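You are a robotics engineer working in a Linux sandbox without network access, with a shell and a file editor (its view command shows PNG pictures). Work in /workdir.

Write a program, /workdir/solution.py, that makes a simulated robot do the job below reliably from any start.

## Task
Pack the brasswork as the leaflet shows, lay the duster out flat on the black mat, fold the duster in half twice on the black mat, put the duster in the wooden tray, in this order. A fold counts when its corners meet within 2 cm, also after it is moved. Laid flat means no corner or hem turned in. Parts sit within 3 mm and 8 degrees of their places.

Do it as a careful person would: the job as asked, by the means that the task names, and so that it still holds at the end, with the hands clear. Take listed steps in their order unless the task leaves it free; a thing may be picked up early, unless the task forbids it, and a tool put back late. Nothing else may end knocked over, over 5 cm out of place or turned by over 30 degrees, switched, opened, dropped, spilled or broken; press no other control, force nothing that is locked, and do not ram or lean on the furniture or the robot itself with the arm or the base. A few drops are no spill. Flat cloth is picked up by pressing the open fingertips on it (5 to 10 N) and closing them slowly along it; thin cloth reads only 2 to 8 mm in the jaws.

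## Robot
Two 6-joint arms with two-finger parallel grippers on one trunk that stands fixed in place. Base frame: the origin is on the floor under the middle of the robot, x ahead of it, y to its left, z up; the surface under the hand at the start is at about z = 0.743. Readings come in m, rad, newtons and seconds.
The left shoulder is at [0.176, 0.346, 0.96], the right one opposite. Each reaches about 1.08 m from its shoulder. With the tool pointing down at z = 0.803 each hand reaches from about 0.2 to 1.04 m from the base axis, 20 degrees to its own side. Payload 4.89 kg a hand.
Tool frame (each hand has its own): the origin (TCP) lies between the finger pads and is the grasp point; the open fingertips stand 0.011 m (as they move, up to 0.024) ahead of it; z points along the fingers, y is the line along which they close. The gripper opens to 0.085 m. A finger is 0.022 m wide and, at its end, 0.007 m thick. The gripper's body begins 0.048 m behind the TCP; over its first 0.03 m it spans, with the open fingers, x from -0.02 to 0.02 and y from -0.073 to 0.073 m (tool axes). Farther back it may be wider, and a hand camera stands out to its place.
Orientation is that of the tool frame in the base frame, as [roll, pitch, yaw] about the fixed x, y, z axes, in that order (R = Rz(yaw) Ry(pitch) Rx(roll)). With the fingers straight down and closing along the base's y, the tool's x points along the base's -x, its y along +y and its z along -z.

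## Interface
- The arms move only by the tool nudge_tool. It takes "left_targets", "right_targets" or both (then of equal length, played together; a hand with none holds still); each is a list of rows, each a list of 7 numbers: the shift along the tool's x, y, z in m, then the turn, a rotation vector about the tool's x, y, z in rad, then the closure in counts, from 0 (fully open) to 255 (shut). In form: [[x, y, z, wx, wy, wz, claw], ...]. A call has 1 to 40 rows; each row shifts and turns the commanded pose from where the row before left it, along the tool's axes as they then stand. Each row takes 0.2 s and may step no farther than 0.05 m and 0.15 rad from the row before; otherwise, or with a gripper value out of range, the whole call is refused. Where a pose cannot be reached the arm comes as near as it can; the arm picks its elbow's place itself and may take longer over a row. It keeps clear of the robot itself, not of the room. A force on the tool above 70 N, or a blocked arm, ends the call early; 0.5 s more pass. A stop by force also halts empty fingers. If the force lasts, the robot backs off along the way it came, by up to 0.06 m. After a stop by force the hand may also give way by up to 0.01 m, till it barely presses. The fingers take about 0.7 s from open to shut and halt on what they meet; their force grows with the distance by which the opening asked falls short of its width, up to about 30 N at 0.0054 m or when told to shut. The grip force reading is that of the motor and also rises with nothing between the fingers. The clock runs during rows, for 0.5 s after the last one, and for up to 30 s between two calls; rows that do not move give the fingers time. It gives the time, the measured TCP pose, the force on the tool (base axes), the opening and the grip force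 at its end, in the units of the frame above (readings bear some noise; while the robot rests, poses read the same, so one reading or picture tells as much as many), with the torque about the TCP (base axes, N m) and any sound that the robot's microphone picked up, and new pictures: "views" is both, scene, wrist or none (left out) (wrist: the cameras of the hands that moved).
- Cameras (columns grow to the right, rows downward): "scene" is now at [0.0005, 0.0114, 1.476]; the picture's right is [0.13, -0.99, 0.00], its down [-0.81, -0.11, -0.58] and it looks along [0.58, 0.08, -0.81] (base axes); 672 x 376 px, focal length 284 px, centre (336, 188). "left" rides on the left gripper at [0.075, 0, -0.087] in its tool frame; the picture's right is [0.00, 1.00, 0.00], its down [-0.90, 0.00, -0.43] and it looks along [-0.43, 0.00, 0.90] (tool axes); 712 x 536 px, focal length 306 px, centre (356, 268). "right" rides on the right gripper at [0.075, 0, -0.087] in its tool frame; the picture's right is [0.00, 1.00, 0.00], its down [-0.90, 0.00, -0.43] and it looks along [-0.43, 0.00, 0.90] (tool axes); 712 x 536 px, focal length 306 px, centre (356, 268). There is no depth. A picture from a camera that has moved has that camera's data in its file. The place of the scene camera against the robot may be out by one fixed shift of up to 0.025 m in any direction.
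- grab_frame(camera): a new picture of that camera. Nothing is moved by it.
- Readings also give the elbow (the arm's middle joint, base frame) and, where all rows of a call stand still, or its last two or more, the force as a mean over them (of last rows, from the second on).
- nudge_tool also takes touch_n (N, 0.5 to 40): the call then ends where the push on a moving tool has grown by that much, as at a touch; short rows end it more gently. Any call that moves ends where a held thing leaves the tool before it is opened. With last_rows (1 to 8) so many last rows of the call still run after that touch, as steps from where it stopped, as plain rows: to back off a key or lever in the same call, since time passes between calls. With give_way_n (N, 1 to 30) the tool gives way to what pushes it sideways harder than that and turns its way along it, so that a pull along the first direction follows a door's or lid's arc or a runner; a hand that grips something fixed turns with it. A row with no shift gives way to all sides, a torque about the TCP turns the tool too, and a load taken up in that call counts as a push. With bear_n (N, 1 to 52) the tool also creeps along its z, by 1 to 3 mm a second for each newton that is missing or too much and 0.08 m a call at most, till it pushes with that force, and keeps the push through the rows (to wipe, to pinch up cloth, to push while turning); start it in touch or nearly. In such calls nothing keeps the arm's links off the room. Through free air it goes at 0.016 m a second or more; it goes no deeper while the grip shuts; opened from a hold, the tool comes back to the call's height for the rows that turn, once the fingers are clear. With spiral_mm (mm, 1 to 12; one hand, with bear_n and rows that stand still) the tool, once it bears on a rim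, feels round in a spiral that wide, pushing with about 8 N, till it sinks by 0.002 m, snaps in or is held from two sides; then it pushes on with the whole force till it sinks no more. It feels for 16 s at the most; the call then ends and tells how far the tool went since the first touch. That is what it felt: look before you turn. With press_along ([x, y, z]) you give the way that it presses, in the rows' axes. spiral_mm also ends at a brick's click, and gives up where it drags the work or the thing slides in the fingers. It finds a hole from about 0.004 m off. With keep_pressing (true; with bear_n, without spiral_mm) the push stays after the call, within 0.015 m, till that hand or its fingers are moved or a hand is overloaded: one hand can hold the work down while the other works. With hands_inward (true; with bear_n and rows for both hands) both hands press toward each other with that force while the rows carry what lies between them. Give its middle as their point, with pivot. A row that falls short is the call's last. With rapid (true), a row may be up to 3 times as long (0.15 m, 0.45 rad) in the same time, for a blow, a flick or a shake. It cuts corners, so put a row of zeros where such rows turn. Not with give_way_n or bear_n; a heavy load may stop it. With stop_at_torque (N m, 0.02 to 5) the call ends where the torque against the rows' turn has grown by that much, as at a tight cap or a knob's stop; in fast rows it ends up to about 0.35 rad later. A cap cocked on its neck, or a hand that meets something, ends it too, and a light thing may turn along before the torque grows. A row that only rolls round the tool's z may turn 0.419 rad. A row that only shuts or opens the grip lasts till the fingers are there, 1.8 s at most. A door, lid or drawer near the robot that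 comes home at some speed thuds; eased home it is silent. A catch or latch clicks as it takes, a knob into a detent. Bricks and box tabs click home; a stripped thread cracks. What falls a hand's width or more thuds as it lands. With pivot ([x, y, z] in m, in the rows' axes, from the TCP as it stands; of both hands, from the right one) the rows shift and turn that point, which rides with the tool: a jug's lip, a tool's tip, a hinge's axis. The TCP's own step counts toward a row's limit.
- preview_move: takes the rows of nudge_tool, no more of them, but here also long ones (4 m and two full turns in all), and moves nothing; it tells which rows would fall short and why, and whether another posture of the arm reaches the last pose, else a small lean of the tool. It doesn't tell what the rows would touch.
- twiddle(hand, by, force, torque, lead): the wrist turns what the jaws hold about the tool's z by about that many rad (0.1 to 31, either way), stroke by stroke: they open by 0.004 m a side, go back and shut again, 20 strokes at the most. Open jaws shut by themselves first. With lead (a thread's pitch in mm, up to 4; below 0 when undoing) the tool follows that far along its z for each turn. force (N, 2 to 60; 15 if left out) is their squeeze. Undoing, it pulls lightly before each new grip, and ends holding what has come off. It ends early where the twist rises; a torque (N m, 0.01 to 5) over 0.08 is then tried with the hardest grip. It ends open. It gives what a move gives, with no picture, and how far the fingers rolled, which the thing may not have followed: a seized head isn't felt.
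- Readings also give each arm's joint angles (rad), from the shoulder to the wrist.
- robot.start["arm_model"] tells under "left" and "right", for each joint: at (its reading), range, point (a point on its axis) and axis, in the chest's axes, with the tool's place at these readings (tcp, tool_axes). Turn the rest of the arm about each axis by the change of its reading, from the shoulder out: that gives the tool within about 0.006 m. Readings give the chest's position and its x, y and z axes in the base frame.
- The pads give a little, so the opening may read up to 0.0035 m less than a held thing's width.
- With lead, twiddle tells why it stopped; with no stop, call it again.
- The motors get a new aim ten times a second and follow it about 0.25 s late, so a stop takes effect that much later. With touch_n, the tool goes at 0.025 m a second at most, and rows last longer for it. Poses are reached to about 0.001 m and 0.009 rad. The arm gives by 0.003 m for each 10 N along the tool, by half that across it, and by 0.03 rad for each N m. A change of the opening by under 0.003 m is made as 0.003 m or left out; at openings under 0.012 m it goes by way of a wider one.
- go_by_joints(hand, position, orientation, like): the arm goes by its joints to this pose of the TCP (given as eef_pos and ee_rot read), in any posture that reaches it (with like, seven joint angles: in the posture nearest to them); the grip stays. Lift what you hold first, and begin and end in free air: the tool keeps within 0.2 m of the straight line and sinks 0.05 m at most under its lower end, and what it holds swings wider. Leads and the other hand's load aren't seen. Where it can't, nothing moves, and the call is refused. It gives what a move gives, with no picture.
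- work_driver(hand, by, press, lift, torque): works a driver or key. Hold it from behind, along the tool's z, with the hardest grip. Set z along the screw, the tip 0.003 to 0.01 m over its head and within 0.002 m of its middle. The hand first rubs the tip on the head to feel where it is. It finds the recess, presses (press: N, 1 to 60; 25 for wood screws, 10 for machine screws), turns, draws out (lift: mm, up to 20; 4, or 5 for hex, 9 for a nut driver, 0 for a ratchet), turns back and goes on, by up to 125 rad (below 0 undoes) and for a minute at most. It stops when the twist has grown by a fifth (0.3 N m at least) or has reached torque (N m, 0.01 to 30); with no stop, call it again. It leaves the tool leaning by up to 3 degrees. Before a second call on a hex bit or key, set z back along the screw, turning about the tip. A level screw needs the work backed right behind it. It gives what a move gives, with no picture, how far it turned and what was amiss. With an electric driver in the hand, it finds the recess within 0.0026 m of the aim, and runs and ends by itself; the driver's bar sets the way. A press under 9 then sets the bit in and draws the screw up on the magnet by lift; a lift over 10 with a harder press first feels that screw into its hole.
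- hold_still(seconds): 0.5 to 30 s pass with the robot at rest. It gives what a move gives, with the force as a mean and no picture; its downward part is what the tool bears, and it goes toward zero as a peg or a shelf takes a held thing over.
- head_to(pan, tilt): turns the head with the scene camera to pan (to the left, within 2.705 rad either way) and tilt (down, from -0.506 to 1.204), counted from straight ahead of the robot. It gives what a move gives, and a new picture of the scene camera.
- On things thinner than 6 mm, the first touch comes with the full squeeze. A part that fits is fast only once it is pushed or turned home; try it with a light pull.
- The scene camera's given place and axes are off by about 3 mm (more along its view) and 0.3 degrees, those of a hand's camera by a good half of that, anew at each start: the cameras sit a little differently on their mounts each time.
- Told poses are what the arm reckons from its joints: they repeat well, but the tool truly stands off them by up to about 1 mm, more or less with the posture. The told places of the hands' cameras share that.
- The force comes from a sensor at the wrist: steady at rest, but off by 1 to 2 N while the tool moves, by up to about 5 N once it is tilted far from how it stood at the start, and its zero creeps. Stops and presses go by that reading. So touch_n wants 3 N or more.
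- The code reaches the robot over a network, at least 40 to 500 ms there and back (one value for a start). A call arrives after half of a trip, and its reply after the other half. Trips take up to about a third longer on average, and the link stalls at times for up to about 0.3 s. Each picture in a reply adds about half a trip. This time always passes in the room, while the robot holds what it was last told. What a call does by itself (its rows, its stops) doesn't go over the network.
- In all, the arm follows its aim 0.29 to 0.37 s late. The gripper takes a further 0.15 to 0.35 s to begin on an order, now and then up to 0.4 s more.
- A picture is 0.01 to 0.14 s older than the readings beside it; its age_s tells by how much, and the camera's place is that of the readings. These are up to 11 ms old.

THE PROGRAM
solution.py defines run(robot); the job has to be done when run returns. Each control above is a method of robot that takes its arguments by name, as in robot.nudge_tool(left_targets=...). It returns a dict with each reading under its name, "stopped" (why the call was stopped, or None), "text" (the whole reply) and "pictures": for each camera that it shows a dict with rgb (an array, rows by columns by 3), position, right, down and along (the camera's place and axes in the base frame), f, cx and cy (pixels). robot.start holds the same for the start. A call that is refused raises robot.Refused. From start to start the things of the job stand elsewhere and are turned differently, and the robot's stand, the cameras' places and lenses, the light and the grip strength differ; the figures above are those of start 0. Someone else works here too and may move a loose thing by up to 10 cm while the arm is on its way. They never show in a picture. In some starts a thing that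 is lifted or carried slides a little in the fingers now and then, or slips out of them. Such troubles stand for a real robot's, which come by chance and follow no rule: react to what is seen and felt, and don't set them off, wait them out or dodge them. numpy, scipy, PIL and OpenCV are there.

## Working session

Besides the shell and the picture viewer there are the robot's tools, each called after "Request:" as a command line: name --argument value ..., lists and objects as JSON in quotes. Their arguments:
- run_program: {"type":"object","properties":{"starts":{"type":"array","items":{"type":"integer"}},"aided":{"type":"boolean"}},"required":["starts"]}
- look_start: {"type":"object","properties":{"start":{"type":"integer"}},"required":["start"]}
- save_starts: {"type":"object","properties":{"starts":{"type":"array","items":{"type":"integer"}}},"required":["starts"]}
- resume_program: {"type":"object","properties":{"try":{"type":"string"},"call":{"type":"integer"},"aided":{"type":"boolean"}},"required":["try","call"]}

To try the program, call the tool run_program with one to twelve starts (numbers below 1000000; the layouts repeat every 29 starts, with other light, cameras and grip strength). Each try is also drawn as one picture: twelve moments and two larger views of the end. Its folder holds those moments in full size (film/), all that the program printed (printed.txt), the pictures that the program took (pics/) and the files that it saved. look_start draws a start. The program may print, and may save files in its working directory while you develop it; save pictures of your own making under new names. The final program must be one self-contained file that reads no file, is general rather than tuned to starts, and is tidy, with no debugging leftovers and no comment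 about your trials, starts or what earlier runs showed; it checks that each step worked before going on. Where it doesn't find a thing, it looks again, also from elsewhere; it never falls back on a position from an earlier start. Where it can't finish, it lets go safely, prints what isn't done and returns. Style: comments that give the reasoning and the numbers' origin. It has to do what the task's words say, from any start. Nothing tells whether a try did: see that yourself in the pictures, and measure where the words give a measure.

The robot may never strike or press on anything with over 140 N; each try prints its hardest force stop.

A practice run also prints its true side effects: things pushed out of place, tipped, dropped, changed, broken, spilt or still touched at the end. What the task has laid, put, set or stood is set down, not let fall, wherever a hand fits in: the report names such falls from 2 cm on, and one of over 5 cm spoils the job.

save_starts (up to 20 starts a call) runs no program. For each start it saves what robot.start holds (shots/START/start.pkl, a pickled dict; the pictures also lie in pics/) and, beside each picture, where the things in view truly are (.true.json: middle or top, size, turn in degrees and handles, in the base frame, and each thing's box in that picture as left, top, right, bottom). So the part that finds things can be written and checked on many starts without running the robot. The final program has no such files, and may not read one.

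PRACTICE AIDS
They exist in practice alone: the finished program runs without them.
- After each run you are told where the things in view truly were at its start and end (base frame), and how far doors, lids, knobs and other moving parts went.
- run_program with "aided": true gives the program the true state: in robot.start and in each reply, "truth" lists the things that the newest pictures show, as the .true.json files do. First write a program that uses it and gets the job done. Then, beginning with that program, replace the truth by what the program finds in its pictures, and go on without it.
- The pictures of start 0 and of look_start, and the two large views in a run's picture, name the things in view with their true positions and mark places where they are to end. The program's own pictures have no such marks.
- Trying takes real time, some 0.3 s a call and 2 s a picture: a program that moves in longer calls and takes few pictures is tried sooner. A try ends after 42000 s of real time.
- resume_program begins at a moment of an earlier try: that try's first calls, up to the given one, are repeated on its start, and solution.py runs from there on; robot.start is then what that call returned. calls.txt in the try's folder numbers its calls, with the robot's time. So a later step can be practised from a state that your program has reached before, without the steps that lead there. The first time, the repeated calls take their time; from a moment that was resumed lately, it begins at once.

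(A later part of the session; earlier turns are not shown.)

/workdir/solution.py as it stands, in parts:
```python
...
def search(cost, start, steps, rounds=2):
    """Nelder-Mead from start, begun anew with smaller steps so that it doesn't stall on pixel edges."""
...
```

```bash
cd /workdir; cut -c1-190 runs/009_start0/log.txt | tail -34; for d in runs/008_*; do echo $d; grep -h "closing\|MISS" $d/log.txt | tail -3 | cut -c1-200; done; python - <<'E'
import pickle,numpy as np
from PIL import Image
a=pickle.load(open('runs/025_start124/v51.pkl','rb'))['pic']['rgb']; b=pickle.load(open('runs/025_start126/v50.pkl','rb'))['pic']['rgb']
i=Image.fromarray(a).rotate(180).crop((130,200,560,520)).resize((1290,960),Image.LANCZOS); i.save('/tmp/a.png')
E
```

```text
over right [ 0.5617 -0.1223  0.7757] F [-0.3, -0.4, 0.0] gap 0.0 23.6 None t 84.8
grip right [ 0.562  -0.1224  0.7696] F [-1.7, -0.4, 5.3] gap 0.0 24.0 None t 87.0
slid right [ 0.5549 -0.1187  0.7697] F [1.1, -0.7, 2.5] gap 0.0 24.4 None t 88.6
DUSTER slid {'centre': [0.494, 0.04, 0.745], 'top_z': 0.764, 'own_corners': [[0.578, 0.236, 0.744], [0.577, -0.143, 0.744], [0.577, -0.143, 0.746], [0.578, 0.235, 0.746]], 'lies_open': 0.5}
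path right [ 0.5552 -0.118   0.8677] F [0.0, -0.1, -1.1] gap 0.0 24.1 None t 90.3
DUSTER fix {'centre': [0.494, 0.04, 0.745], 'top_z': 0.764, 'own_corners': [[0.578, 0.236, 0.744], [0.577, -0.143, 0.744], [0.582, -0.145, 0.746], [0.578, 0.235, 0.746]], 'lies_open': 0.5}
path left [0.3996 0.1499 0.8999] F [-0.7, 0.5, -0.8] gap 0.0 24.3 None t 92.3
path right [ 0.5783 -0.1001  0.9005] F [-0.5, 1.0, -0.4] gap 0.0 24.0 None t 92.3
over left [0.4132 0.046  0.775 ] F [-0.9, 0.3, 0.0] gap 0.0851 0.0 None t 94.7
over right [0.5611 0.047  0.7753] F [0.2, 0.7, 0.4] gap 0.0847 0.1 None t 94.7
grip left [0.4211 0.0459 0.7577] F [-4.0, -0.1, 5.7] gap 0.0855 1.5 None t 97.7
grip right [0.5545 0.0464 0.7593] F [1.2, 0.0, 7.1] gap 0.0855 1.2 None t 97.7
closing left [0.4151 0.0463 0.7711] F [1.3, -0.3, 1.5] gap 0.0063 11.5 None t 111.1
closing right [0.5584 0.0476 0.7718] F [-0.7, 3.0, 9.9] gap 0.0033 29.9 None t 111.1
DUSTER pinched {'centre': [0.491, 0.041, 0.747], 'top_z': 0.772, 'own_corners': [[0.557, 0.231, 0.744], [0.556, -0.138, 0.744], [0.585, -0.106, 0.744], [0.584, 0.177, 0.744]], 'lies_open': 0
path left [0.4167 0.0465 0.8177] F [-0.7, 1.2, -1.4] gap 0.0063 11.6 None t 114.5
path right [0.5583 0.0467 0.8178] F [-0.2, 1.1, -0.7] gap 0.003 29.9 None t 114.5
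DUSTER  {'centre': [0.489, 0.042, 0.763], 'top_z': 0.819, 'own_corners': [[0.556, 0.223, 0.744], [0.552, -0.127, 0.744], [0.581, -0.095, 0.744], [0.582, 0.171, 0.744]], 'lies_open': 0.42}
path left [0.4159 0.0459 0.7708] F [1.5, -0.3, 3.8] gap 0.0063 11.4 None t 117.7
path right [0.5587 0.047  0.7729] F [-1.2, 0.4, 12.6] gap 0.003 29.5 None t 117.7
lifted left [0.4159 0.1466 0.9336] F [0.2, -0.4, -1.2] gap 0.0063 11.2 None t 121.3
lifted right [0.5581 0.1475 0.9331] F [-0.4, 0.5, -0.5] gap 0.003 29.5 None t 121.3
DUSTER lifted {'centre': [0.481, 0.142, 0.837], 'top_z': 0.934, 'own_corners': [[0.537, 0.211, 0.744], [0.51, 0.066, 0.744], [0.578, 0.12, 0.763], [0.568, 0.14, 0.763]], 'lies_open': 0.14}
laid left [ 0.4147 -0.0838  0.783 ] F [0.2, 0.0, -1.3] gap 0.0059 10.8 None t 127.1
laid right [ 0.5588 -0.0825  0.7854] F [-0.4, -1.3, 0.4] gap 0.003 29.9 None t 127.1
DUSTER laid {'centre': [0.479, 0.001, 0.755], 'top_z': 0.787, 'own_corners': [[0.528, 0.134, 0.744], [0.51, 0.066, 0.744], [0.583, 0.071, 0.744], [0.586, 0.071, 0.745]], 'lies_open': 0.27}
grip left [ 0.4149 -0.0844  0.7829] F [-0.2, 0.2, -1.1] gap 0.02 0.0 None t 129.2
grip right [ 0.5587 -0.0825  0.7852] F [0.3, -1.2, 0.2] gap 0.02 0.0 None t 129.2
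path left [ 0.414  -0.1344  0.7928] F [-0.7, -0.2, -1.6] gap 0.02 0.1 None t 131.1
path right [ 0.5587 -0.1334  0.795 ] F [0.7, -1.0, -0.1] gap 0.02 0.1 None t 131.1
DUSTER released {'centre': [0.479, 0.001, 0.753], 'top_z': 0.779, 'own_corners': [[0.528, 0.134, 0.744], [0.51, 0.066, 0.744], [0.583, 0.071, 0.744], [0.586, 0.071, 0.745]], 'lies_open': 0.2
look left [0.4376 0.5211 0.9981] F [-0.3, 0.1, -0.5] gap 0.02 0.0 None t 135.8
look right [0.6349 0.0201 1.0804] F [-0.4, 0.3, -0.3] gap 0.02 0.1 None t 135.8
DUSTER FOLD2 {'centre': [0.479, 0.001, 0.753], 'top_z': 0.779, 'own_corners': [[0.528, 0.134, 0.744], [0.51, 0.066, 0.744], [0.583, 0.071, 0.744], [0.586, 0.071, 0.745]], 'lies_open': 0.29}
runs/008_start0
closing left [0.5406 0.1936 0.7684] F [0.6, 0.2, 1.4] gap 0.0037 7.8 None t 53.0
closing right [ 0.5365 -0.1127  0.7684] F [1.6, 0.0, 6.1] gap 0.003 29.6 None t 53.0
MISS [-0.003  0.012 -0.001] [0.003 0.014 0.   ]
runs/008_start11
closing left [0.6387 0.1532 0.7688] F [-0.3, -0.1, 7.1] gap 0.0056 5.1 None t 41.6
closing right [ 0.6366 -0.1538  0.7689] F [2.7, 0.1, 9.9] gap 0.0096 32.2 None t 41.6
MISS [-0.004  0.021 -0.002] [ 0.022  0.02  -0.004]
runs/008_start19
closing left [0.65   0.1227 0.7688] F [-2.6, 0.3, 8.7] gap 0.006 4.9 None t 43.7
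closing right [ 0.6637 -0.179   0.7682] F [-1.0, 1.6, 7.2] gap 0.0036 40.3 None t 43.7
MISS [-0.01   0.029 -0.001] [-0.012  0.075  0.   ]
runs/008_start20
closing left [ 0.7811 -0.1359  0.7923] F [-0.2, 0.0, -0.4] gap 0.0 29.4 None t 42.9
closing right [ 0.8377 -0.482   0.808 ] F [-0.2, 0.0, -0.1] gap 0.0 29.0 None t 42.9
MISS [-0.367 -0.046  0.021] [-0.377 -0.034 -0.001]
runs/008_start22
closing left [0.6004 0.1711 0.7685] F [-2.5, 0.5, 6.5] gap 0.0065 4.7 None t 54.9
closing right [ 0.6125 -0.1303  0.7691] F [0.6, -0.3, 8.7] gap 0.0053 4.6 None t 54.9
MISS [-0.009  0.034 -0.002] [0.006 0.037 0.   ]
runs/008_start26
closing left [ 0.6584 -0.159   0.7683] F [-1.3, -0.3, 8.0] gap 0.0 27.2 None t 34.8
closing right [ 0.7801 -0.4232  0.7693] F [-0.3, 0.1, 0.0] gap 0.0 28.0 None t 34.8
MISS [-0.32  -0.142  0.007] [-0.352 -0.136  0.002]
runs/008_start28
closing left [0.5847 0.1524 0.77  ] F [2.4, 1.0, 8.5] gap 0.0065 22.8 None t 40.0
closing right [ 0.5797 -0.1563  0.7682] F [0.9, 0.7, 6.8] gap 0.0029 32.8 None t 40.0
MISS [-0.03   0.025  0.   ] [ 0.008  0.025 -0.003]
runs/008_start3
closing left [0.6493 0.0796 0.7687] F [2.0, 0.0, 7.0] gap 0.0032 22.9 None t 47.1
closing right [ 0.667  -0.225   0.7692] F [-5.9, -0.4, 7.7] gap 0.008 7.4 None t 47.1
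MISS [ 0.003  0.036 -0.002] [0.026 0.037 0.   ]
```

View /tmp/a.png

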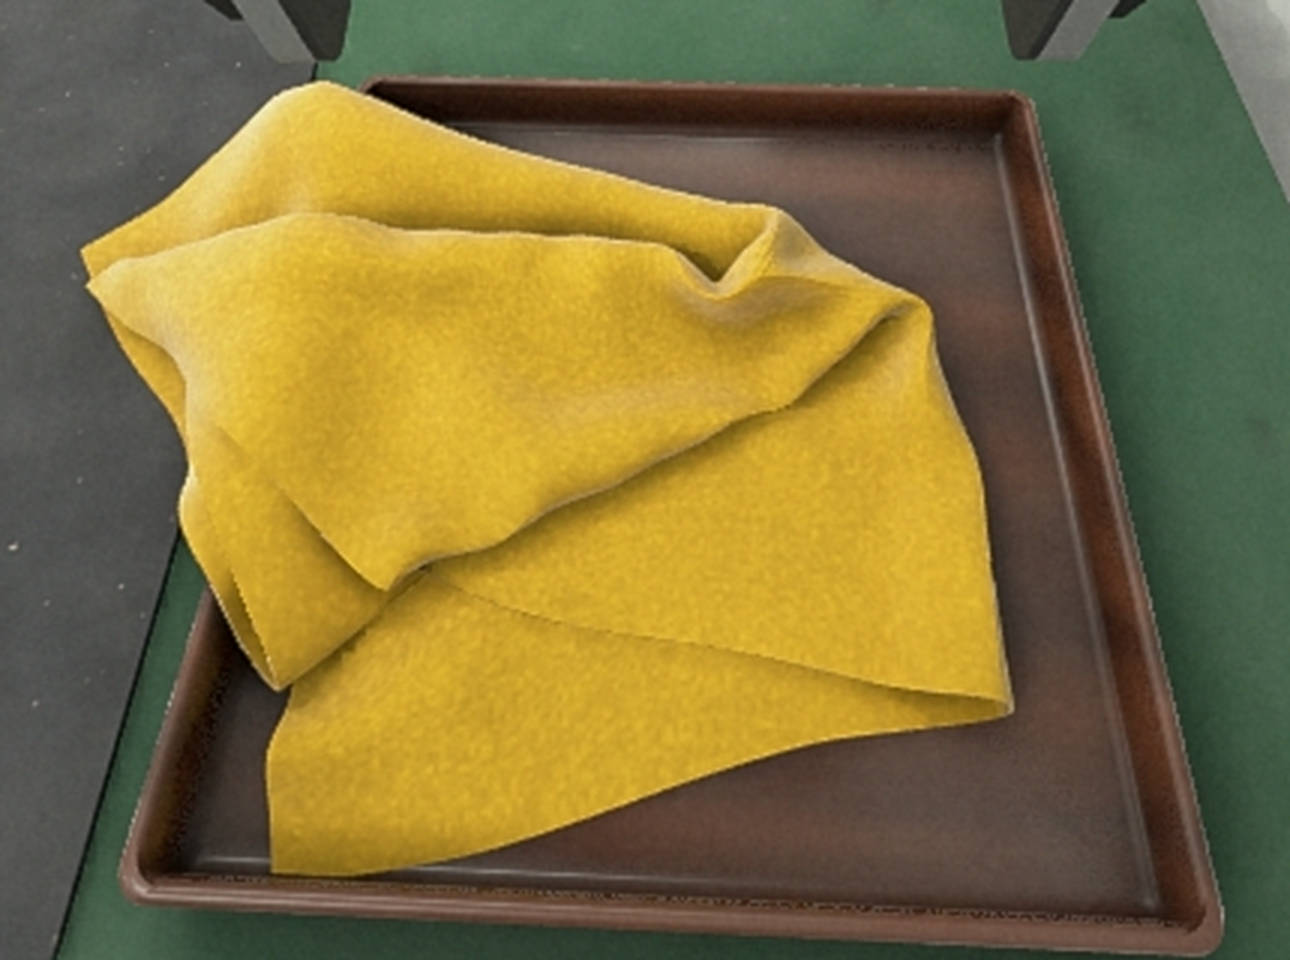

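```bash
cd /workdir; cat > dev/tk.py <<'E'
import sys,re,numpy as np
def rel(l): return np.array([eval(x) for x in re.findall(r'\[-?\d+,-?\d+,-?\d+\]',l)[:4]])
def f(C): return ''.join('(%d,%d,%d)'%tuple(c-C[0]) for c in C[1:3])
for d in sys.argv[1:]:
    L=open(d+'/log.txt').read().split('\n')
    i=[k for k,l in enumerate(L) if l.startswith('FOLD1')]
    if not i: continue
    B=rel([l for l in L[:i[0]] if l.startswith('DUSTER')][-1])
    out=[];sh=[];fin=None
    for l in L[i[0]:]:
        if l.startswith('TAKE'): break
        m=re.search(r'R\[\d+\] \[.*?\] F\[(.*?)\] gap ([\d.]+)',l)
        if m and ('bear' in l or out):
            F=eval(m[1]); g=float(m[2])
            if g<0.048: out.append('%d:%d/%d%s'%(g*1000,F[1],F[2],'!' if 'limit' in l else ''))
            else: out=['(%d/%d)'%(F[1],F[2])]
        if l.startswith('SHARE'): sh=l[6:]
    e=[k for k,l in enumerate(L) if k>i[0] and l.startswith('FOLD ')]
    if not e: continue
    fin=[l for l in L[e[0]:] if l.startswith('DUSTER')]
    print(d[5:].replace('_start','_'),'c2-c1',(B[2]-B[1])[:2].tolist(),' '.join(out),sh or '',L[e[0]][5:10],f(rel(fin[0])) if fin and 'True' in L[e[0]] else '')
E
python dev/tk.py runs/019_* runs/020_* runs/021_* runs/023_* runs/024_* runs/025_*; d=$(ls -d runs/019_* | head -1); sed -n '/def take/,/def holding/p' $d/solution.py
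```

```text
019_0 c2-c1 [6, 4] (0/14) 26:0/16 6:-3/6 6:2/7  True  (-2,-10,17)(7,-3,10)
019_11 c2-c1 [1, 2] (0/15) 26:0/13 4:-1/16 4:1/3  True  (0,11,17)(3,15,6)
019_15 c2-c1 [10, 2] (-2/8) 26:0/9 6:-3/8 6:0/6  True  (-3,-9,16)(-4,-3,9)
019_18 c2-c1 [-7, 4] (-2/20) 28:-2/22 6:-11/18 3:0/0  True  (8,-2,13)(5,14,7)
019_19 c2-c1 [6, 9] (-2/13) 24:0/16 5:-2/12 5:0/3  True  (8,-12,25)(1,2,9)
019_20 c2-c1 [7, 1] (0/12) 30:-1/14 3:-5/19 3:0/1  True  (-2,-5,15)(14,2,12)
019_22 c2-c1 [4, 1] (1/12) 32:2/13 8:-2/5 3:0/0  True  (9,-27,17)(16,-3,12)
019_3 c2-c1 [8, 3] (0/14) 27:-1/39 4:-3/7 5:0/3  True  (5,-11,15)(11,-8,6)
019_5 c2-c1 [5, 2] (-2/19) 24:0/20 3:0/5! 5:0/3  True  (16,-4,17)(12,2,7)
019_9 c2-c1 [6, -1] (0/15) 27:0/14 3:0/3! 4:-1/3  True  (3,-4,19)(19,19,9)
020_1 c2-c1 [0, 1] (2/13) 32:0/12 12:-2/14 12:-1/9 4:-3/8  True  (13,-11,16)(16,5,5)
020_10 c2-c1 [4, -1] (-1/12) 32:-4/11 13:-3/9 12:-2/6 8:0/6  True  (8,-8,3)(9,3,1)
020_15 c2-c1 [7, 15] (-1/12) 47:0/11 30:0/13 12:0/10 12:-1/6 8:0/6  True  (8,-13,7)(19,-3,3)
020_16 c2-c1 [-8, 4] (0/12) 30:0/14 12:0/2 12:-1/16 5:-2/28  True  (22,7,8)(14,12,0)
020_2 c2-c1 [2, 2] (-2/12) 33:-5/15 11:-2/17 11:0/14 3:0/1  True  (14,-2,11)(24,8,0)
020_20 c2-c1 [-4, 3] (2/12) 30:1/14 12:-2/19 12:-2/5 3:2/10  True  (13,-4,8)(5,11,3)
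020_23 c2-c1 [-3, 2] (-1/12) 32:-7/14 13:-6/12 12:-4/5 3:-4/6  True  (24,-16,37)(7,11,4)
020_24 c2-c1 [-1, 0] (-2/12) 47:-1/10 47:-1/10 28:-8/14 11:-8/13 10:-3/4 2:-1/4  True  (14,-36,6)(15,5,10)
020_26 c2-c1 [0, -7] (-2/12) 29:-5/13 9:-1/0! 12:0/0 2:0/0  True  (97,-188,28)(-2,-14,12)
020_4 c2-c1 [0, 2] (-1/12) 32:-4/14 12:-6/-1 12:-2/11 8:0/1!  True  (55,-124,4)(4,1,3)
020_6 c2-c1 [5, 2] (-3/12) 32:-4/14 13:-9/53 12:0/2 4:0/2  True  (6,-1,11)(13,5,6)
020_7 c2-c1 [-7, 3] (1/12) 31:1/14 12:-7/13 11:-1/12 2:0/2  True  (108,-179,18)(23,8,5)
021_58 c2-c1 [-8, 8] (-1/11) 33:-5/13 14:-4/12 13:-3/7 5:0/2  True  (4,-6,9)(-3,2,3)
021_59 c2-c1 [-11, 8] (3/10) 32:1/14 13:-2/11 13:0/5 4:-5/7  True  (6,4,9)(-5,4,1)
021_60 c2-c1 [-5, 6] (0/11) 33:1/14 11:0/1!  False 
021_61 c2-c1 [-3, 6] (1/11) 32:2/14 12:0/17 12:0/6 6:0/2  True  (-9,-18,12)(-6,-6,2)
021_62 c2-c1 [-25, 13] (-1/10) 32:-4/15 13:-5/12 12:-3/5 8:-1/8  True  (23,5,13)(-1,7,3)
021_63 c2-c1 [-8, 7] (0/11) 32:-5/13 12:-5/20 11:-1/4 6:-2/7  True  (-4,3,7)(-8,14,0)
021_64 c2-c1 [-7, 7] (-1/11) 32:-3/11 10:-3/9!  False 
021_65 c2-c1 [-6, 9] (-1/11) 31:0/10 13:-3/9 12:-2/6 6:0/2  True  (-3,-7,6)(-9,-8,1)
021_66 c2-c1 [-10, 8] (1/10) 32:0/14 12:0/2 12:0/0 4:0/0  True  (14,10,9)(1,9,1)
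021_67 c2-c1 [-2, 8] (-1/10) 32:-5/14 10:1/0 10:0/2 4:-13/46  True  (-4,-13,11)(-6,0,4)
021_68 c2-c1 [-15, 10] (-1/13) 33:0/14 12:0/1 12:-3/17 5:-2/20  True  (16,11,12)(0,12,2)
021_69 c2-c1 [-21, 15] (-1/12) 32:-3/12 12:-3/10 12:-2/5 7:-1/6  True  (15,16,6)(1,18,0)
023_70 c2-c1 [-4, 3] (-1/12) 24:-4/10 23:-2/4 4:-3/5  True  (13,-12,15)(25,24,0)
023_71 c2-c1 [-4, 2] (-2/12) 24:-3/11 24:-1/4 4:-3/7  True  (16,-13,17)(12,12,2)
023_72 c2-c1 [-4, 2] (-1/11) 25:0/11 24:-1/3 6:-4/7  True  (9,2,10)(5,8,2)
023_73 c2-c1 [-1, 2] (-3/11) 26:-4/14 25:-1/4 5:-1/2  True  (-8,2,6)(-9,5,2)
023_74 c2-c1 [-3, -1] (1/11) 26:0/2 24:0/6 6:-1/10  True  (6,-10,5)(6,4,7)
023_75 c2-c1 [-5, 2] (1/12) 24:0/11 24:0/6 6:-2/6  True  (8,-11,10)(9,7,2)
023_76 c2-c1 [0, 1] (-1/11) 25:-5/13 24:-1/3 3:0/16  True  (9,-14,19)(9,11,0)
023_77 c2-c1 [-3, 2] (2/12) 25:0/13 24:-1/4 3:-4/9  True  (17,-3,7)(10,14,0)
023_78 c2-c1 [8, 7] (0/11) 24:0/12 24:-1/7 2:-4/8  False 
023_80 c2-c1 [-7, 2] (0/10) 22:-2/14 22:0/6 2:-3/9  True  (10,-5,14)(3,5,2)
023_81 c2-c1 [-2, 0] (-1/13) 24:-2/12 24:-1/5 6:-2/10  True  (-5,-4,11)(-5,15,2)
024_108 c2-c1 [-1, 2] (-2/10) 25:-1/13 25:0/3 3:-3/6  False 
024_110 c2-c1 [-2, 1] (0/12) 36:0/13 17:0/14 17:0/9 6:-3/8  True  (4,-11,8)(4,1,3)
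024_111 c2-c1 [0, 0] (0/11) 24:-2/12 24:-1/6 4:-5/8  True  (-4,-11,12)(0,3,2)
024_113 c2-c1 [-9, 3] 46:-1/11 45:0/12 45:-1/12 45:-2/11 22:-1/13 22:0/5 3:0/2  True  (6,-5,14)(6,16,2)
024_78 c2-c1 [-5, 2] (0/11) 24:0/15 23:0/6 5:0/4  True  (7,-12,9)(6,2,2)
024_87 c2-c1 [-4, 0] (-1/13) 22:0/15 21:0/4 3:0/2  True  (11,-13,20)(0,-2,8)
024_88 c2-c1 [-3, 1] (0/10) 25:0/12 24:0/4 2:-2/8  True  (4,-23,9)(0,1,6)
024_89 c2-c1 [-2, 1] 46:-1/11 46:-2/11 45:-1/10 22:-5/14 21:-2/5 8:-6/9  False 
024_90 c2-c1 [-2, 3] (-4/12) 33:-4/12 14:-4/43 14:0/1 4:0/2  True  (14,6,9)(3,3,3)
024_93 c2-c1 [-1, 1] 46:-2/11 46:-1/11 46:-1/10 46:0/10 46:0/10 26:-2/14 25:-2/6 2:0/2  True  (14,-15,14)(9,8,0)
024_94 c2-c1 [-8, 0] (-1/11) 35:-10/12 17:-9/11 16:-5/6 4:-2/4  True  (-2,-2,9)(-13,-2,2)
024_96 c2-c1 [-5, 1] (-4/11) 23:-3/12 22:-1/4 7:-5/7  True  (12,-3,10)(1,7,7)
025_116 c2-c1 [-4, 0] (-3/11) 35:-10/15 17:-9/13 16:-2/3 2:0/7 -0.78 drop 0.0007 False 
025_117 c2-c1 [-1, -2] (0/12) 36:-11/14 17:-1/11 16:1/6 4:-3/8 0.25 drop 0.0007 False 
025_118 c2-c1 [-3, 1] (-1/11) 31:0/25 15:0/1! 0.03 drop 0.0007 False 
025_120 c2-c1 [-3, 3] (0/11) 33:1/16 14:0/4 14:0/3 6:0/10 0.40 drop 0.0007 True  (10,4,5)(0,17,0)
025_121 c2-c1 [-6, 2] (-4/10) 36:-12/13 18:-12/13 16:-1/1 4:-2/0 0.38 drop 0.0014 True  (8,-3,8)(4,0,3)
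025_124 c2-c1 [-4, 0] (-1/13) 35:-4/13 15:0/4 15:-1/3 4:-2/23 -0.20 drop 0.0014 True  (12,-17,16)(5,1,2)
025_126 c2-c1 [-1, 1] (-1/11) 34:0/12 15:-1/12 15:-1/5 7:-2/7 -0.10 drop 0.0007 True  (7,-4,15)(3,8,4)
025_127 c2-c1 [1, 0] (1/13) 33:2/13 14:-1/8 14:1/2! 4:-1/4 -0.37 drop 0.0007 True  (-4,0,7)(-3,3,5)
025_128 c2-c1 [-6, 1] (0/10) 35:-1/15 17:-1/11 16:-2/6 3:0/1 -0.36 drop 0.0014 True  (11,-16,15)(3,3,3)
025_129 c2-c1 [-7, 1] (0/11) 34:1/15 15:3/7 14:0/2 7:1/8 0.26 drop 0.0007 True  (7,-9,12)(7,4,3)
025_130 c2-c1 [-4, 4] (-2/10) 35:-3/13 14:-3/18 14:-1/4 5:-1/18 0.36 drop 0.0007 True  (6,-10,11)(3,-1,3)
025_137 c2-c1 [-1, 2] (0/11) 35:-1/17 17:0/2 16:-2/45 3:0/2! -0.21 drop 0.0014 False 
    def take(self, hold, layers, tab):
        """Gathers the edge into the jaws; returns whether they have cloth."""
        arms, hand = self.arms, hold.hand
        # The outer finger starts beyond the cloth, but on the mat: it would jam against the mat's edge.
        span = tab + np.clip(-beyond(self.mat, MAT_HALF, hold.pin - tab * hold.inward) - 0.004, 0.003, 0.009)

        def pose(gap, drop):  # the outer finger stands lower by the cloth's thickness, to catch every layer
            return hold.pose(at(hold.pin, MAT_Z + drop), gap, -min(drop / (gap + 0.007), 0.25))

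        def bear(gaps, drop):
            steps = [(arms.position(hand), arms.rotation(hand))] + [pose(gap, drop) for gap in gaps]
            rows = [[*r0.inv().apply((p1 - p0) * [1, 1, 0]), *(r0.inv() * r1).as_rotvec().clip(-0.08, 0.08), closure(gap)]
                    for (p0, r0), (p1, r1), gap in zip(steps, steps[1:], gaps)]
            arms.send({hand: rows}, bear_n=P['force'])
        drop = layers * LAYER
        position, rotation = pose(span, drop)
        arms.claw[hand] = closure(span)
        if arms.move({hand: [(at(position, OVER_Z), rotation), (position + 0.02 * UP, None), (position + 0.002 * UP, None)]}):
            return False
        bear([span] * 7, drop)
        for change in (0.001, 0.001, 0.0007, 0.0005):
            share = self.load_share(hold)
            print('    share', share, drop)
            if abs(share) < 0.4:
                break
            drop += change * np.sign(share)
            bear([span] * 3, drop)
        # In two calls: the tips swing forward as they shut, and the push is set anew with each call.
        for gaps in np.split(np.linspace(span, 0, 15)[1:], 2):
            bear(gaps, drop)
        arms.grip([hand], 0.0, rows=2)
        return self.holding([hold])

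    def holding(self, holds):
```

```bash
cd /workdir; python - <<'E'
import glob,re
for d in sorted(glob.glob('runs/0[12][0-9]_*')):
    if int(d[5:8])<16: continue
    try: L=open(d+'/log.txt').read().split('\n')
    except: continue
    ph='lay'
    for k,l in enumerate(L):
        if l.startswith('FLAT'): ph='fold1'
        if l.startswith('FOLD1'): ph='fold2'
        if l.startswith('FOLD2'): ph='stow'
        m=re.search(r'limit at (\d+) N',l)
        if m: print(d[5:],ph,m[1],re.findall(r"bear_n': (\d+)",l),re.findall(r'([LR]\[\d+\]).*?gap ([\d.]+)',l), re.findall(r'row \d+ \(\w+',l))
E
cat src/d_brass.py
```

```text
016_start0 lay 79 ['7'] [('R[5]', '0.0000')] ['row 5 (right']
016_start11 lay 85 ['7'] [('R[5]', '0.0000')] ['row 5 (right']
016_start28 lay 96 ['7'] [('R[5]', '0.0000')] ['row 5 (right']
016_start5 lay 85 ['7'] [('L[8]', '0.0000'), ('R[8]', '0.0000')] ['row 3 (left']
016_start5 lay 85 [] [] ['row 3 (left']
016_start5 lay 103 ['7'] [('L[6]', '0.0000'), ('R[6]', '0.0000')] ['row 4 (left']
016_start5 lay 103 [] [] ['row 4 (left']
016_start5 lay 90 ['7'] [('L[8]', '0.0000'), ('R[8]', '0.0000')] ['row 4 (left']
016_start5 lay 90 [] [] ['row 4 (left']
016_start5 lay 103 ['7'] [('L[6]', '0.0000'), ('R[6]', '0.0000')] ['row 4 (left']
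016_start5 lay 103 [] [] ['row 4 (left']
016_start5 lay 99 ['7'] [('L[6]', '0.0000'), ('R[6]', '0.0000')] ['row 5 (left']
016_start5 lay 99 [] [] ['row 5 (left']
016_start5 lay 95 ['7'] [('L[6]', '0.0000'), ('R[6]', '0.0000')] ['row 5 (left']
016_start5 lay 95 [] [] ['row 5 (left']
016_start9 lay 88 ['7'] [('L[4]', '0.0000')] ['row 4 (left']
016_start9 lay 88 [] [] ['row 4 (left']
016_start9 lay 91 ['7'] [('L[5]', '0.0000'), ('R[5]', '0.0000')] ['row 5 (right']
017_start3 fold1 77 ['7'] [('L[6]', '0.0324'), ('R[6]', '0.0833')] ['row 4 (right']
018_start0 lay 84 ['7'] [('L[6]', '0.0000'), ('R[6]', '0.0000')] ['row 1 (left']
018_start20 lay 90 ['7'] [('L[3]', '0.0000'), ('R[3]', '0.0000')] ['row 3 (left']
018_start26 lay 86 ['7'] [('L[3]', '0.0000'), ('R[3]', '0.0000')] ['row 3 (right']
018_start26 lay 80 ['7'] [('R[6]', '0.0175')] ['row 1 (right']
018_start3 lay 87 ['7'] [('L[3]', '0.0000'), ('R[3]', '0.0000')] ['row 3 (left']
019_start19 lay 90 ['7'] [('L[6]', '0.0112'), ('R[6]', '0.0120')] ['row 2 (left']
019_start20 lay 81 ['7'] [('L[3]', '0.0116'), ('R[3]', '0.0119')] ['row 3 (left']
019_start5 fold2 114 ['20'] [('R[7]', '0.0037')] ['row 7 (right']
019_start9 fold2 99 ['14'] [('R[7]', '0.0036')] ['row 7 (right']
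020_start20 lay 87 ['7'] [('L[3]', '0.0116'), ('R[3]', '0.0119')] ['row 3 (left']
020_start26 fold2 92 ['12'] [('R[5]', '0.0096')] ['row 5 (right']
020_start4 fold2 80 [] [('R[3]', '0.0084')] ['row 1 (right']
021_start60 fold2 85 ['12'] [('R[5]', '0.0116')] ['row 5 (right']
021_start60 fold2 82 ['12'] [('R[5]', '0.0124')] ['row 5 (right']
021_start64 fold2 82 ['12'] [('R[5]', '0.0105')] ['row 5 (right']
021_start64 fold2 92 ['12'] [('R[5]', '0.0163')] ['row 5 (right']
022_start64 lay 95 ['12'] [('L[4]', '0.0116')] ['row 4 (left']
023_start78 fold1 102 [] [('L[7]', '0.0556'), ('R[7]', '0.0024')] ['row 3 (left']
024_start96 lay 84 ['7'] [('L[3]', '0.0104'), ('R[3]', '0.0116')] ['row 3 (left']
025_start118 fold2 101 ['12'] [('R[4]', '0.0150')] ['row 4 (right']
025_start118 fold2 84 [] [('R[1]', '0.0035')] ['row 1 (right']
025_start127 fold2 70 [] [('R[1]', '0.0144')] ['row 1 (right']
025_start137 lay 86 ['7'] [('L[3]', '0.0118'), ('R[3]', '0.0106')] ['row 3 (left']
025_start137 fold2 84 [] [('R[1]', '0.0030')] ['row 1 (right']

# ----------------------------------------------------------------------- packing the brasswork

CLEAR_Z = 0.865  # with the TCP this high the fingertips pass over every part, loose or packed
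SURVEY_Z = 1.09  # from here one picture takes in the block and the parts, and the hand clears the leaflet
LOOKOUTS = [(0.55, 0.50), (0.68, 0.45), (0.45, 0.55), (0.60, 0.25), (0.60, 0.70), (0.60, 0.05)]


def finger_room(part, yaw, others):
    """The least distance from the open fingers, round this part, to the other parts."""
    half = part.kind.width / 2 + 0.007
    # (half width, from, to along the closing line, height over the tips): the pads, then the knuckles.
    boxes = [(0.011, half, half + 0.013, 0.0), (0.020, 0.0, half + 0.035, 0.032)]
    room = 0.02
    for other in others:
        x, y, _ = np.abs(spin(-yaw).apply(other.foot - part.foot))
        for width, near, far, over in boxes:
            if other.foot[2] + other.kind.height > part.foot[2] + part.kind.tips + over - 0.003:
                distance = np.hypot(max(x - width, 0), max(near - y, y - far, 0))
                room = min(room, distance - other.kind.radius)
    return room


class Packer:
    """The left hand puts the six parts into the block, in the leaflet's order."""

    def __init__(self, arms):
        self.arms = arms
        self.block = None
        self.loose = []
        self.filled = set()
        self.surveys = 0

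    def packed(self, block=None):
        return [seat(block or self.block, index) for index in sorted(self.filled)]

    def pack(self):
        self.locate_block()
        self.calibrate()
        for _ in range(4 * len(PACKING)):
            todo = [index for index in range(len(PACKING)) if index not in self.filled]
            if not todo:
                self.inspect()
                if len(self.filled) == len(PACKING):
                    return
                continue
            held = self.pick(PACKING[todo[0]][0])
            if held is not None and self.insert(held, todo[0]):
                self.filled.add(todo[0])
        raise Trouble("the parts would not all go into the block")

    # Looking

    def look_from(self, xy, yaw=0.0):
        self.arms.claw[LEFT] = 0
        self.arms.travel(LEFT, at(xy, SURVEY_Z), down(yaw, -0.25), CLEAR_Z, rest=1)
        return self.arms.look(LEFT)

    def locate_block(self):
        for xy in LOOKOUTS:
            self.block = find_block(self.look_from(xy))
            if self.block is not None:
                return
        raise Trouble("the carrying block is not to be seen")

    def refit_block(self, view, hidden=(), depth=False):
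        """The block near its known place in this picture; with depth, also along the line of sight."""
        layers = evidence(view)
        layers[:, silhouette(view, hidden, 3)] = 0
        steps = np.vstack([LEVEL, unit(self.block.middle - view.eye)]) if depth else LEVEL
        return Matcher(view, layers, self.block, 0.012, 2).fit(self.block, 0.002 * steps, [0.01 * UP], carried=self.packed)[1]

    def calibrate(self):
        """Finds how the camera is off on its mount. The sockets leave a millimetre of play, the camera
        may be out by two; but its error turns with the wrist, and the block stays where it is."""
        for _ in range(3):
            sums, seen, blocks = [], [], []
            self.arms.camera_error[LEFT] = np.zeros(3)
            for yaw in (-1.5, 0.0, 1.5):
                # With the TCP 45 mm past the block's middle, no finger hides a socket.
                self.arms.travel(LEFT, at(self.block.foot[:2] + 0.045 * toward(yaw), 0.875), down(yaw), CLEAR_Z, rest=2)
                blocks.append(self.refit_block(self.arms.look(LEFT), depth=True))
                sums.append(np.c_[np.eye(3)[:, :2], -self.arms.rotation(LEFT).as_matrix()])
                seen.append(blocks[-1].foot - BENCH_Z * UP)
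            answer = np.linalg.lstsq(np.vstack(sums), np.hstack(seen), rcond=None)[0]
            misfit = np.abs(np.vstack(sums) @ answer - np.hstack(seen)).max()
            if misfit < 0.0015 and min(block.match for block in blocks) > 0.7:
                self.arms.camera_error[LEFT] = answer[2:]
                self.block = Thing(BLOCK, at(answer, BENCH_Z), Rotation.concatenate([b.rotation for b in blocks]).mean())
                return
            self.locate_block()
        raise Trouble("the carrying block could not be measured")

    def survey(self):
        """Looks for the loose parts, from another side each time: glare and hidden places change with it."""
        offsets = [(0.0, 0.06), (-0.06, 0.0), (0.07, 0.12), (0.0, -0.15), (-0.05, 0.18), (0.12, -0.05)]
        view = self.look_from(self.block.foot[:2] + offsets[self.surveys % len(offsets)])
        self.surveys += 1
        if self.refit_block(view).match < 0.5:
            self.block = find_block(view) or self.block
        self.loose = find_parts(view, self.block, self.packed())

    def inspect(self):
        """Strikes from the list of filled sockets each one whose part isn't seen sitting in it."""
        doubted = set(self.filled)
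        for side in (0.0, 0.5, -0.5):
            yaw = self.block.yaw + side
            self.arms.claw[LEFT] = 0
            self.arms.travel(LEFT, at(self.block.foot[:2] + 0.03 * toward(yaw), 0.93), down(yaw), CLEAR_Z, rest=2)
            view = self.arms.look(LEFT)
            self.block = self.refit_block(view)
            layers = evidence(view, self.block)
            for index in sorted(doubted):
                wanted = seat(self.block, index)
                _, part = fit_part(view, layers, wanted, 0.002, 2)
                turned = part.kind is LAMP and abs(wrap(part.yaw - wanted.yaw)) > np.radians(8)
                if part.match > 0.3 and np.linalg.norm(part.foot - wanted.foot) < 0.003 and not turned:
                    doubted.discard(index)
            if not doubted:
                break
        self.filled -= doubted

    # Picking

    def grasp_yaw(self, part):
        if part.kind is LAMP:  # by its plain sides, the lens toward the camera
            return reachable_yaw(LEFT, part.foot, part.yaw + np.pi)
        others = [other for other in self.loose if other is not part] + self.packed()
        return max(self.block.yaw + np.linspace(-np.pi / 2, np.pi / 2, 25),
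                   key=lambda yaw: finger_room(part, yaw, others) - 0.003 * abs(yaw - self.block.yaw))

    def close_look(self, part):
        """Stands the hand over the part, ready to grasp, and measures the part from there; or None."""
        self.arms.claw[LEFT] = closure(part.kind.width + 0.014)
        for _ in range(4):
            yaw = self.grasp_yaw(part)
            self.arms.travel(LEFT, at(part.foot, 0.85), down(yaw), CLEAR_Z, rest=2)
            view = self.arms.look(LEFT)
            layers = evidence(view, self.block)
            _, seen = max((fit_part(view, layers, Thing(kind, part.foot, part.rotation), 0.003, 3)
                           for kind in (LAMP, VALVE, CUP, WHISTLE)), key=lambda fit: fit[0])
            if seen.kind is not part.kind or seen.match < 0.55:
                return None
            moved = np.linalg.norm(seen.foot - part.foot)
            part.foot, part.rotation = seen.foot, seen.rotation
            if moved < 0.008 and abs(wrap(self.grasp_yaw(part) - yaw)) < 0.3:
                return part
        return None

    def pick(self, kind):
        """Takes a part of this kind; returns it in the tool's frame, or None if that failed."""
        arms = self.arms
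        for _ in range(7):
            choice = [part for part in self.loose if part.kind is kind]
            if choice:
                break
            self.survey()
        else:
            raise Trouble(f"no loose {kind.name} is to be seen")
        part = max(choice, key=lambda p: finger_room(p, self.grasp_yaw(p), [o for o in self.loose if o is not p]))
        if self.close_look(part) is None:
            self.loose = []
            return None
        rotation = down(self.grasp_yaw(part))
        grasp = part.foot + (kind.tips + tip_length(kind.width)) * UP
        arms.go(LEFT, grasp + (kind.height - kind.tips + 0.008) * UP, rotation)
        if arms.go(LEFT, grasp, rotation, step=0.01, rest=1, touch_n=8) is None:
            arms.grip([LEFT], kind.width - 0.003, rows=3)
            arms.grip([LEFT], 0.0)
            if abs(arms.gap(LEFT) - kind.width + 0.001) < 0.004:
                self.loose.remove(part)
                return self.in_tool(self.centred(part))
        self.let_go(kind)
        self.loose = []
        return None

    def centred(self, part):
        """The part as the closing jaws have left it: midway between them, a lamp square to them."""
        rotation = self.arms.rotation(LEFT)
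        across = rotation.apply([0, 1, 0])
        pads = part.foot + (part.kind.tips + 0.012) * UP
        foot = part.foot - across * ((pads - self.arms.position(LEFT)) @ across)
        return Thing(part.kind, foot, spin(bearing(rotation.apply([1, 0, 0]))))

    def in_tool(self, part):
        back = self.arms.rotation(LEFT).inv()
        return Thing(part.kind, back.apply(part.foot - self.arms.position(LEFT)), back * part.rotation)

    def in_room(self, held):
        rotation = self.arms.rotation(LEFT)
        return Thing(held.kind, self.arms.position(LEFT) + rotation.apply(held.foot), rotation * held.rotation)

    def let_go(self, kind):
        self.arms.grip([LEFT], kind.width + 0.010, rows=2)
        self.arms.go(LEFT, at(self.arms.position(LEFT), CLEAR_Z), step=0.03)

    # Inserting

    def pose_for(self, held, foot, rotation):
        """The tool's pose that gives the held part this one."""
        tool = rotation * held.rotation.inv()
        return foot - tool.apply(held.foot), tool

    def carry_height(self, start, end):
        """The lowest level for the foot that clears the block and every part near the straight way."""
        height = BLOCK_TOP + 0.022  # from here the camera still sees the socket under the part
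        way = (end - start.foot)[:2]
        for other in self.loose + self.packed():
            offset = (other.foot - start.foot)[:2]
            nearest = np.clip(offset @ way / max(way @ way, 1e-9), 0, 1) * way
            passing = np.linalg.norm(offset - nearest) - other.kind.radius
            top = other.foot[2] + other.kind.height + 0.008
            if passing < start.kind.radius + 0.008:
                height = max(height, top)
            elif passing < start.kind.width / 2 + 0.040:  # only the fingers sweep so far
                height = max(height, top - start.kind.tips)
        return height

    def held_look(self, view, held):
        """The held part as the picture shows it; it may have slid or swung between the pads."""
        part = self.in_room(held)
        x, y, z = self.arms.rotation(LEFT).as_matrix().T
        matcher = Matcher(view, evidence(view, self.block), part, 0.02, 2)
        return matcher.fit(part, [0.002 * x, 0.003 * unit(part.middle - view.eye)], [0.04 * y])[1]

    def insert(self, held, index):
        arms = self.arms
        target = seat(self.block, index)
        part = self.in_room(held)
        height = self.carry_height(part, target.foot)
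        hover = self.pose_for(held, at(target.foot, BLOCK_TOP + 0.022), target.rotation)
        arms.go(LEFT, arms.position(LEFT) + (height - part.foot[2]) * UP, step=0.025)
        arms.travel(LEFT, *hover, hover[0][2] + height - BLOCK_TOP - 0.022, step=0.035, rest=2)
        view = arms.look(LEFT)
        seen = self.held_look(view, held)
        block = self.refit_block(view, [seen])
        rim = at(target.foot, BLOCK_TOP + 0.003)
        arms.go(LEFT, *self.pose_for(held, rim, target.rotation), step=0.01, rest=2)
        for _ in range(3):
            miss = (rim - self.in_room(held).foot) * [1, 1, 0]
            if np.linalg.norm(miss) < 0.0003:
                break
            arms.shift({LEFT: miss}, rest=1)
        arms.shift({LEFT: -(SOCKET_DEPTH + 0.012) * UP}, step=0.004, touch_n=5)
        if self.in_room(held).foot[2] > BLOCK_TOP - 0.006:
            arms.grip([LEFT], 0.0, rows=3, bear_n=8, spiral_mm=4)
        seated = self.in_room(held).foot[2] < BLOCK_TOP - 0.006
        self.let_go(held.kind)
        return seated
```

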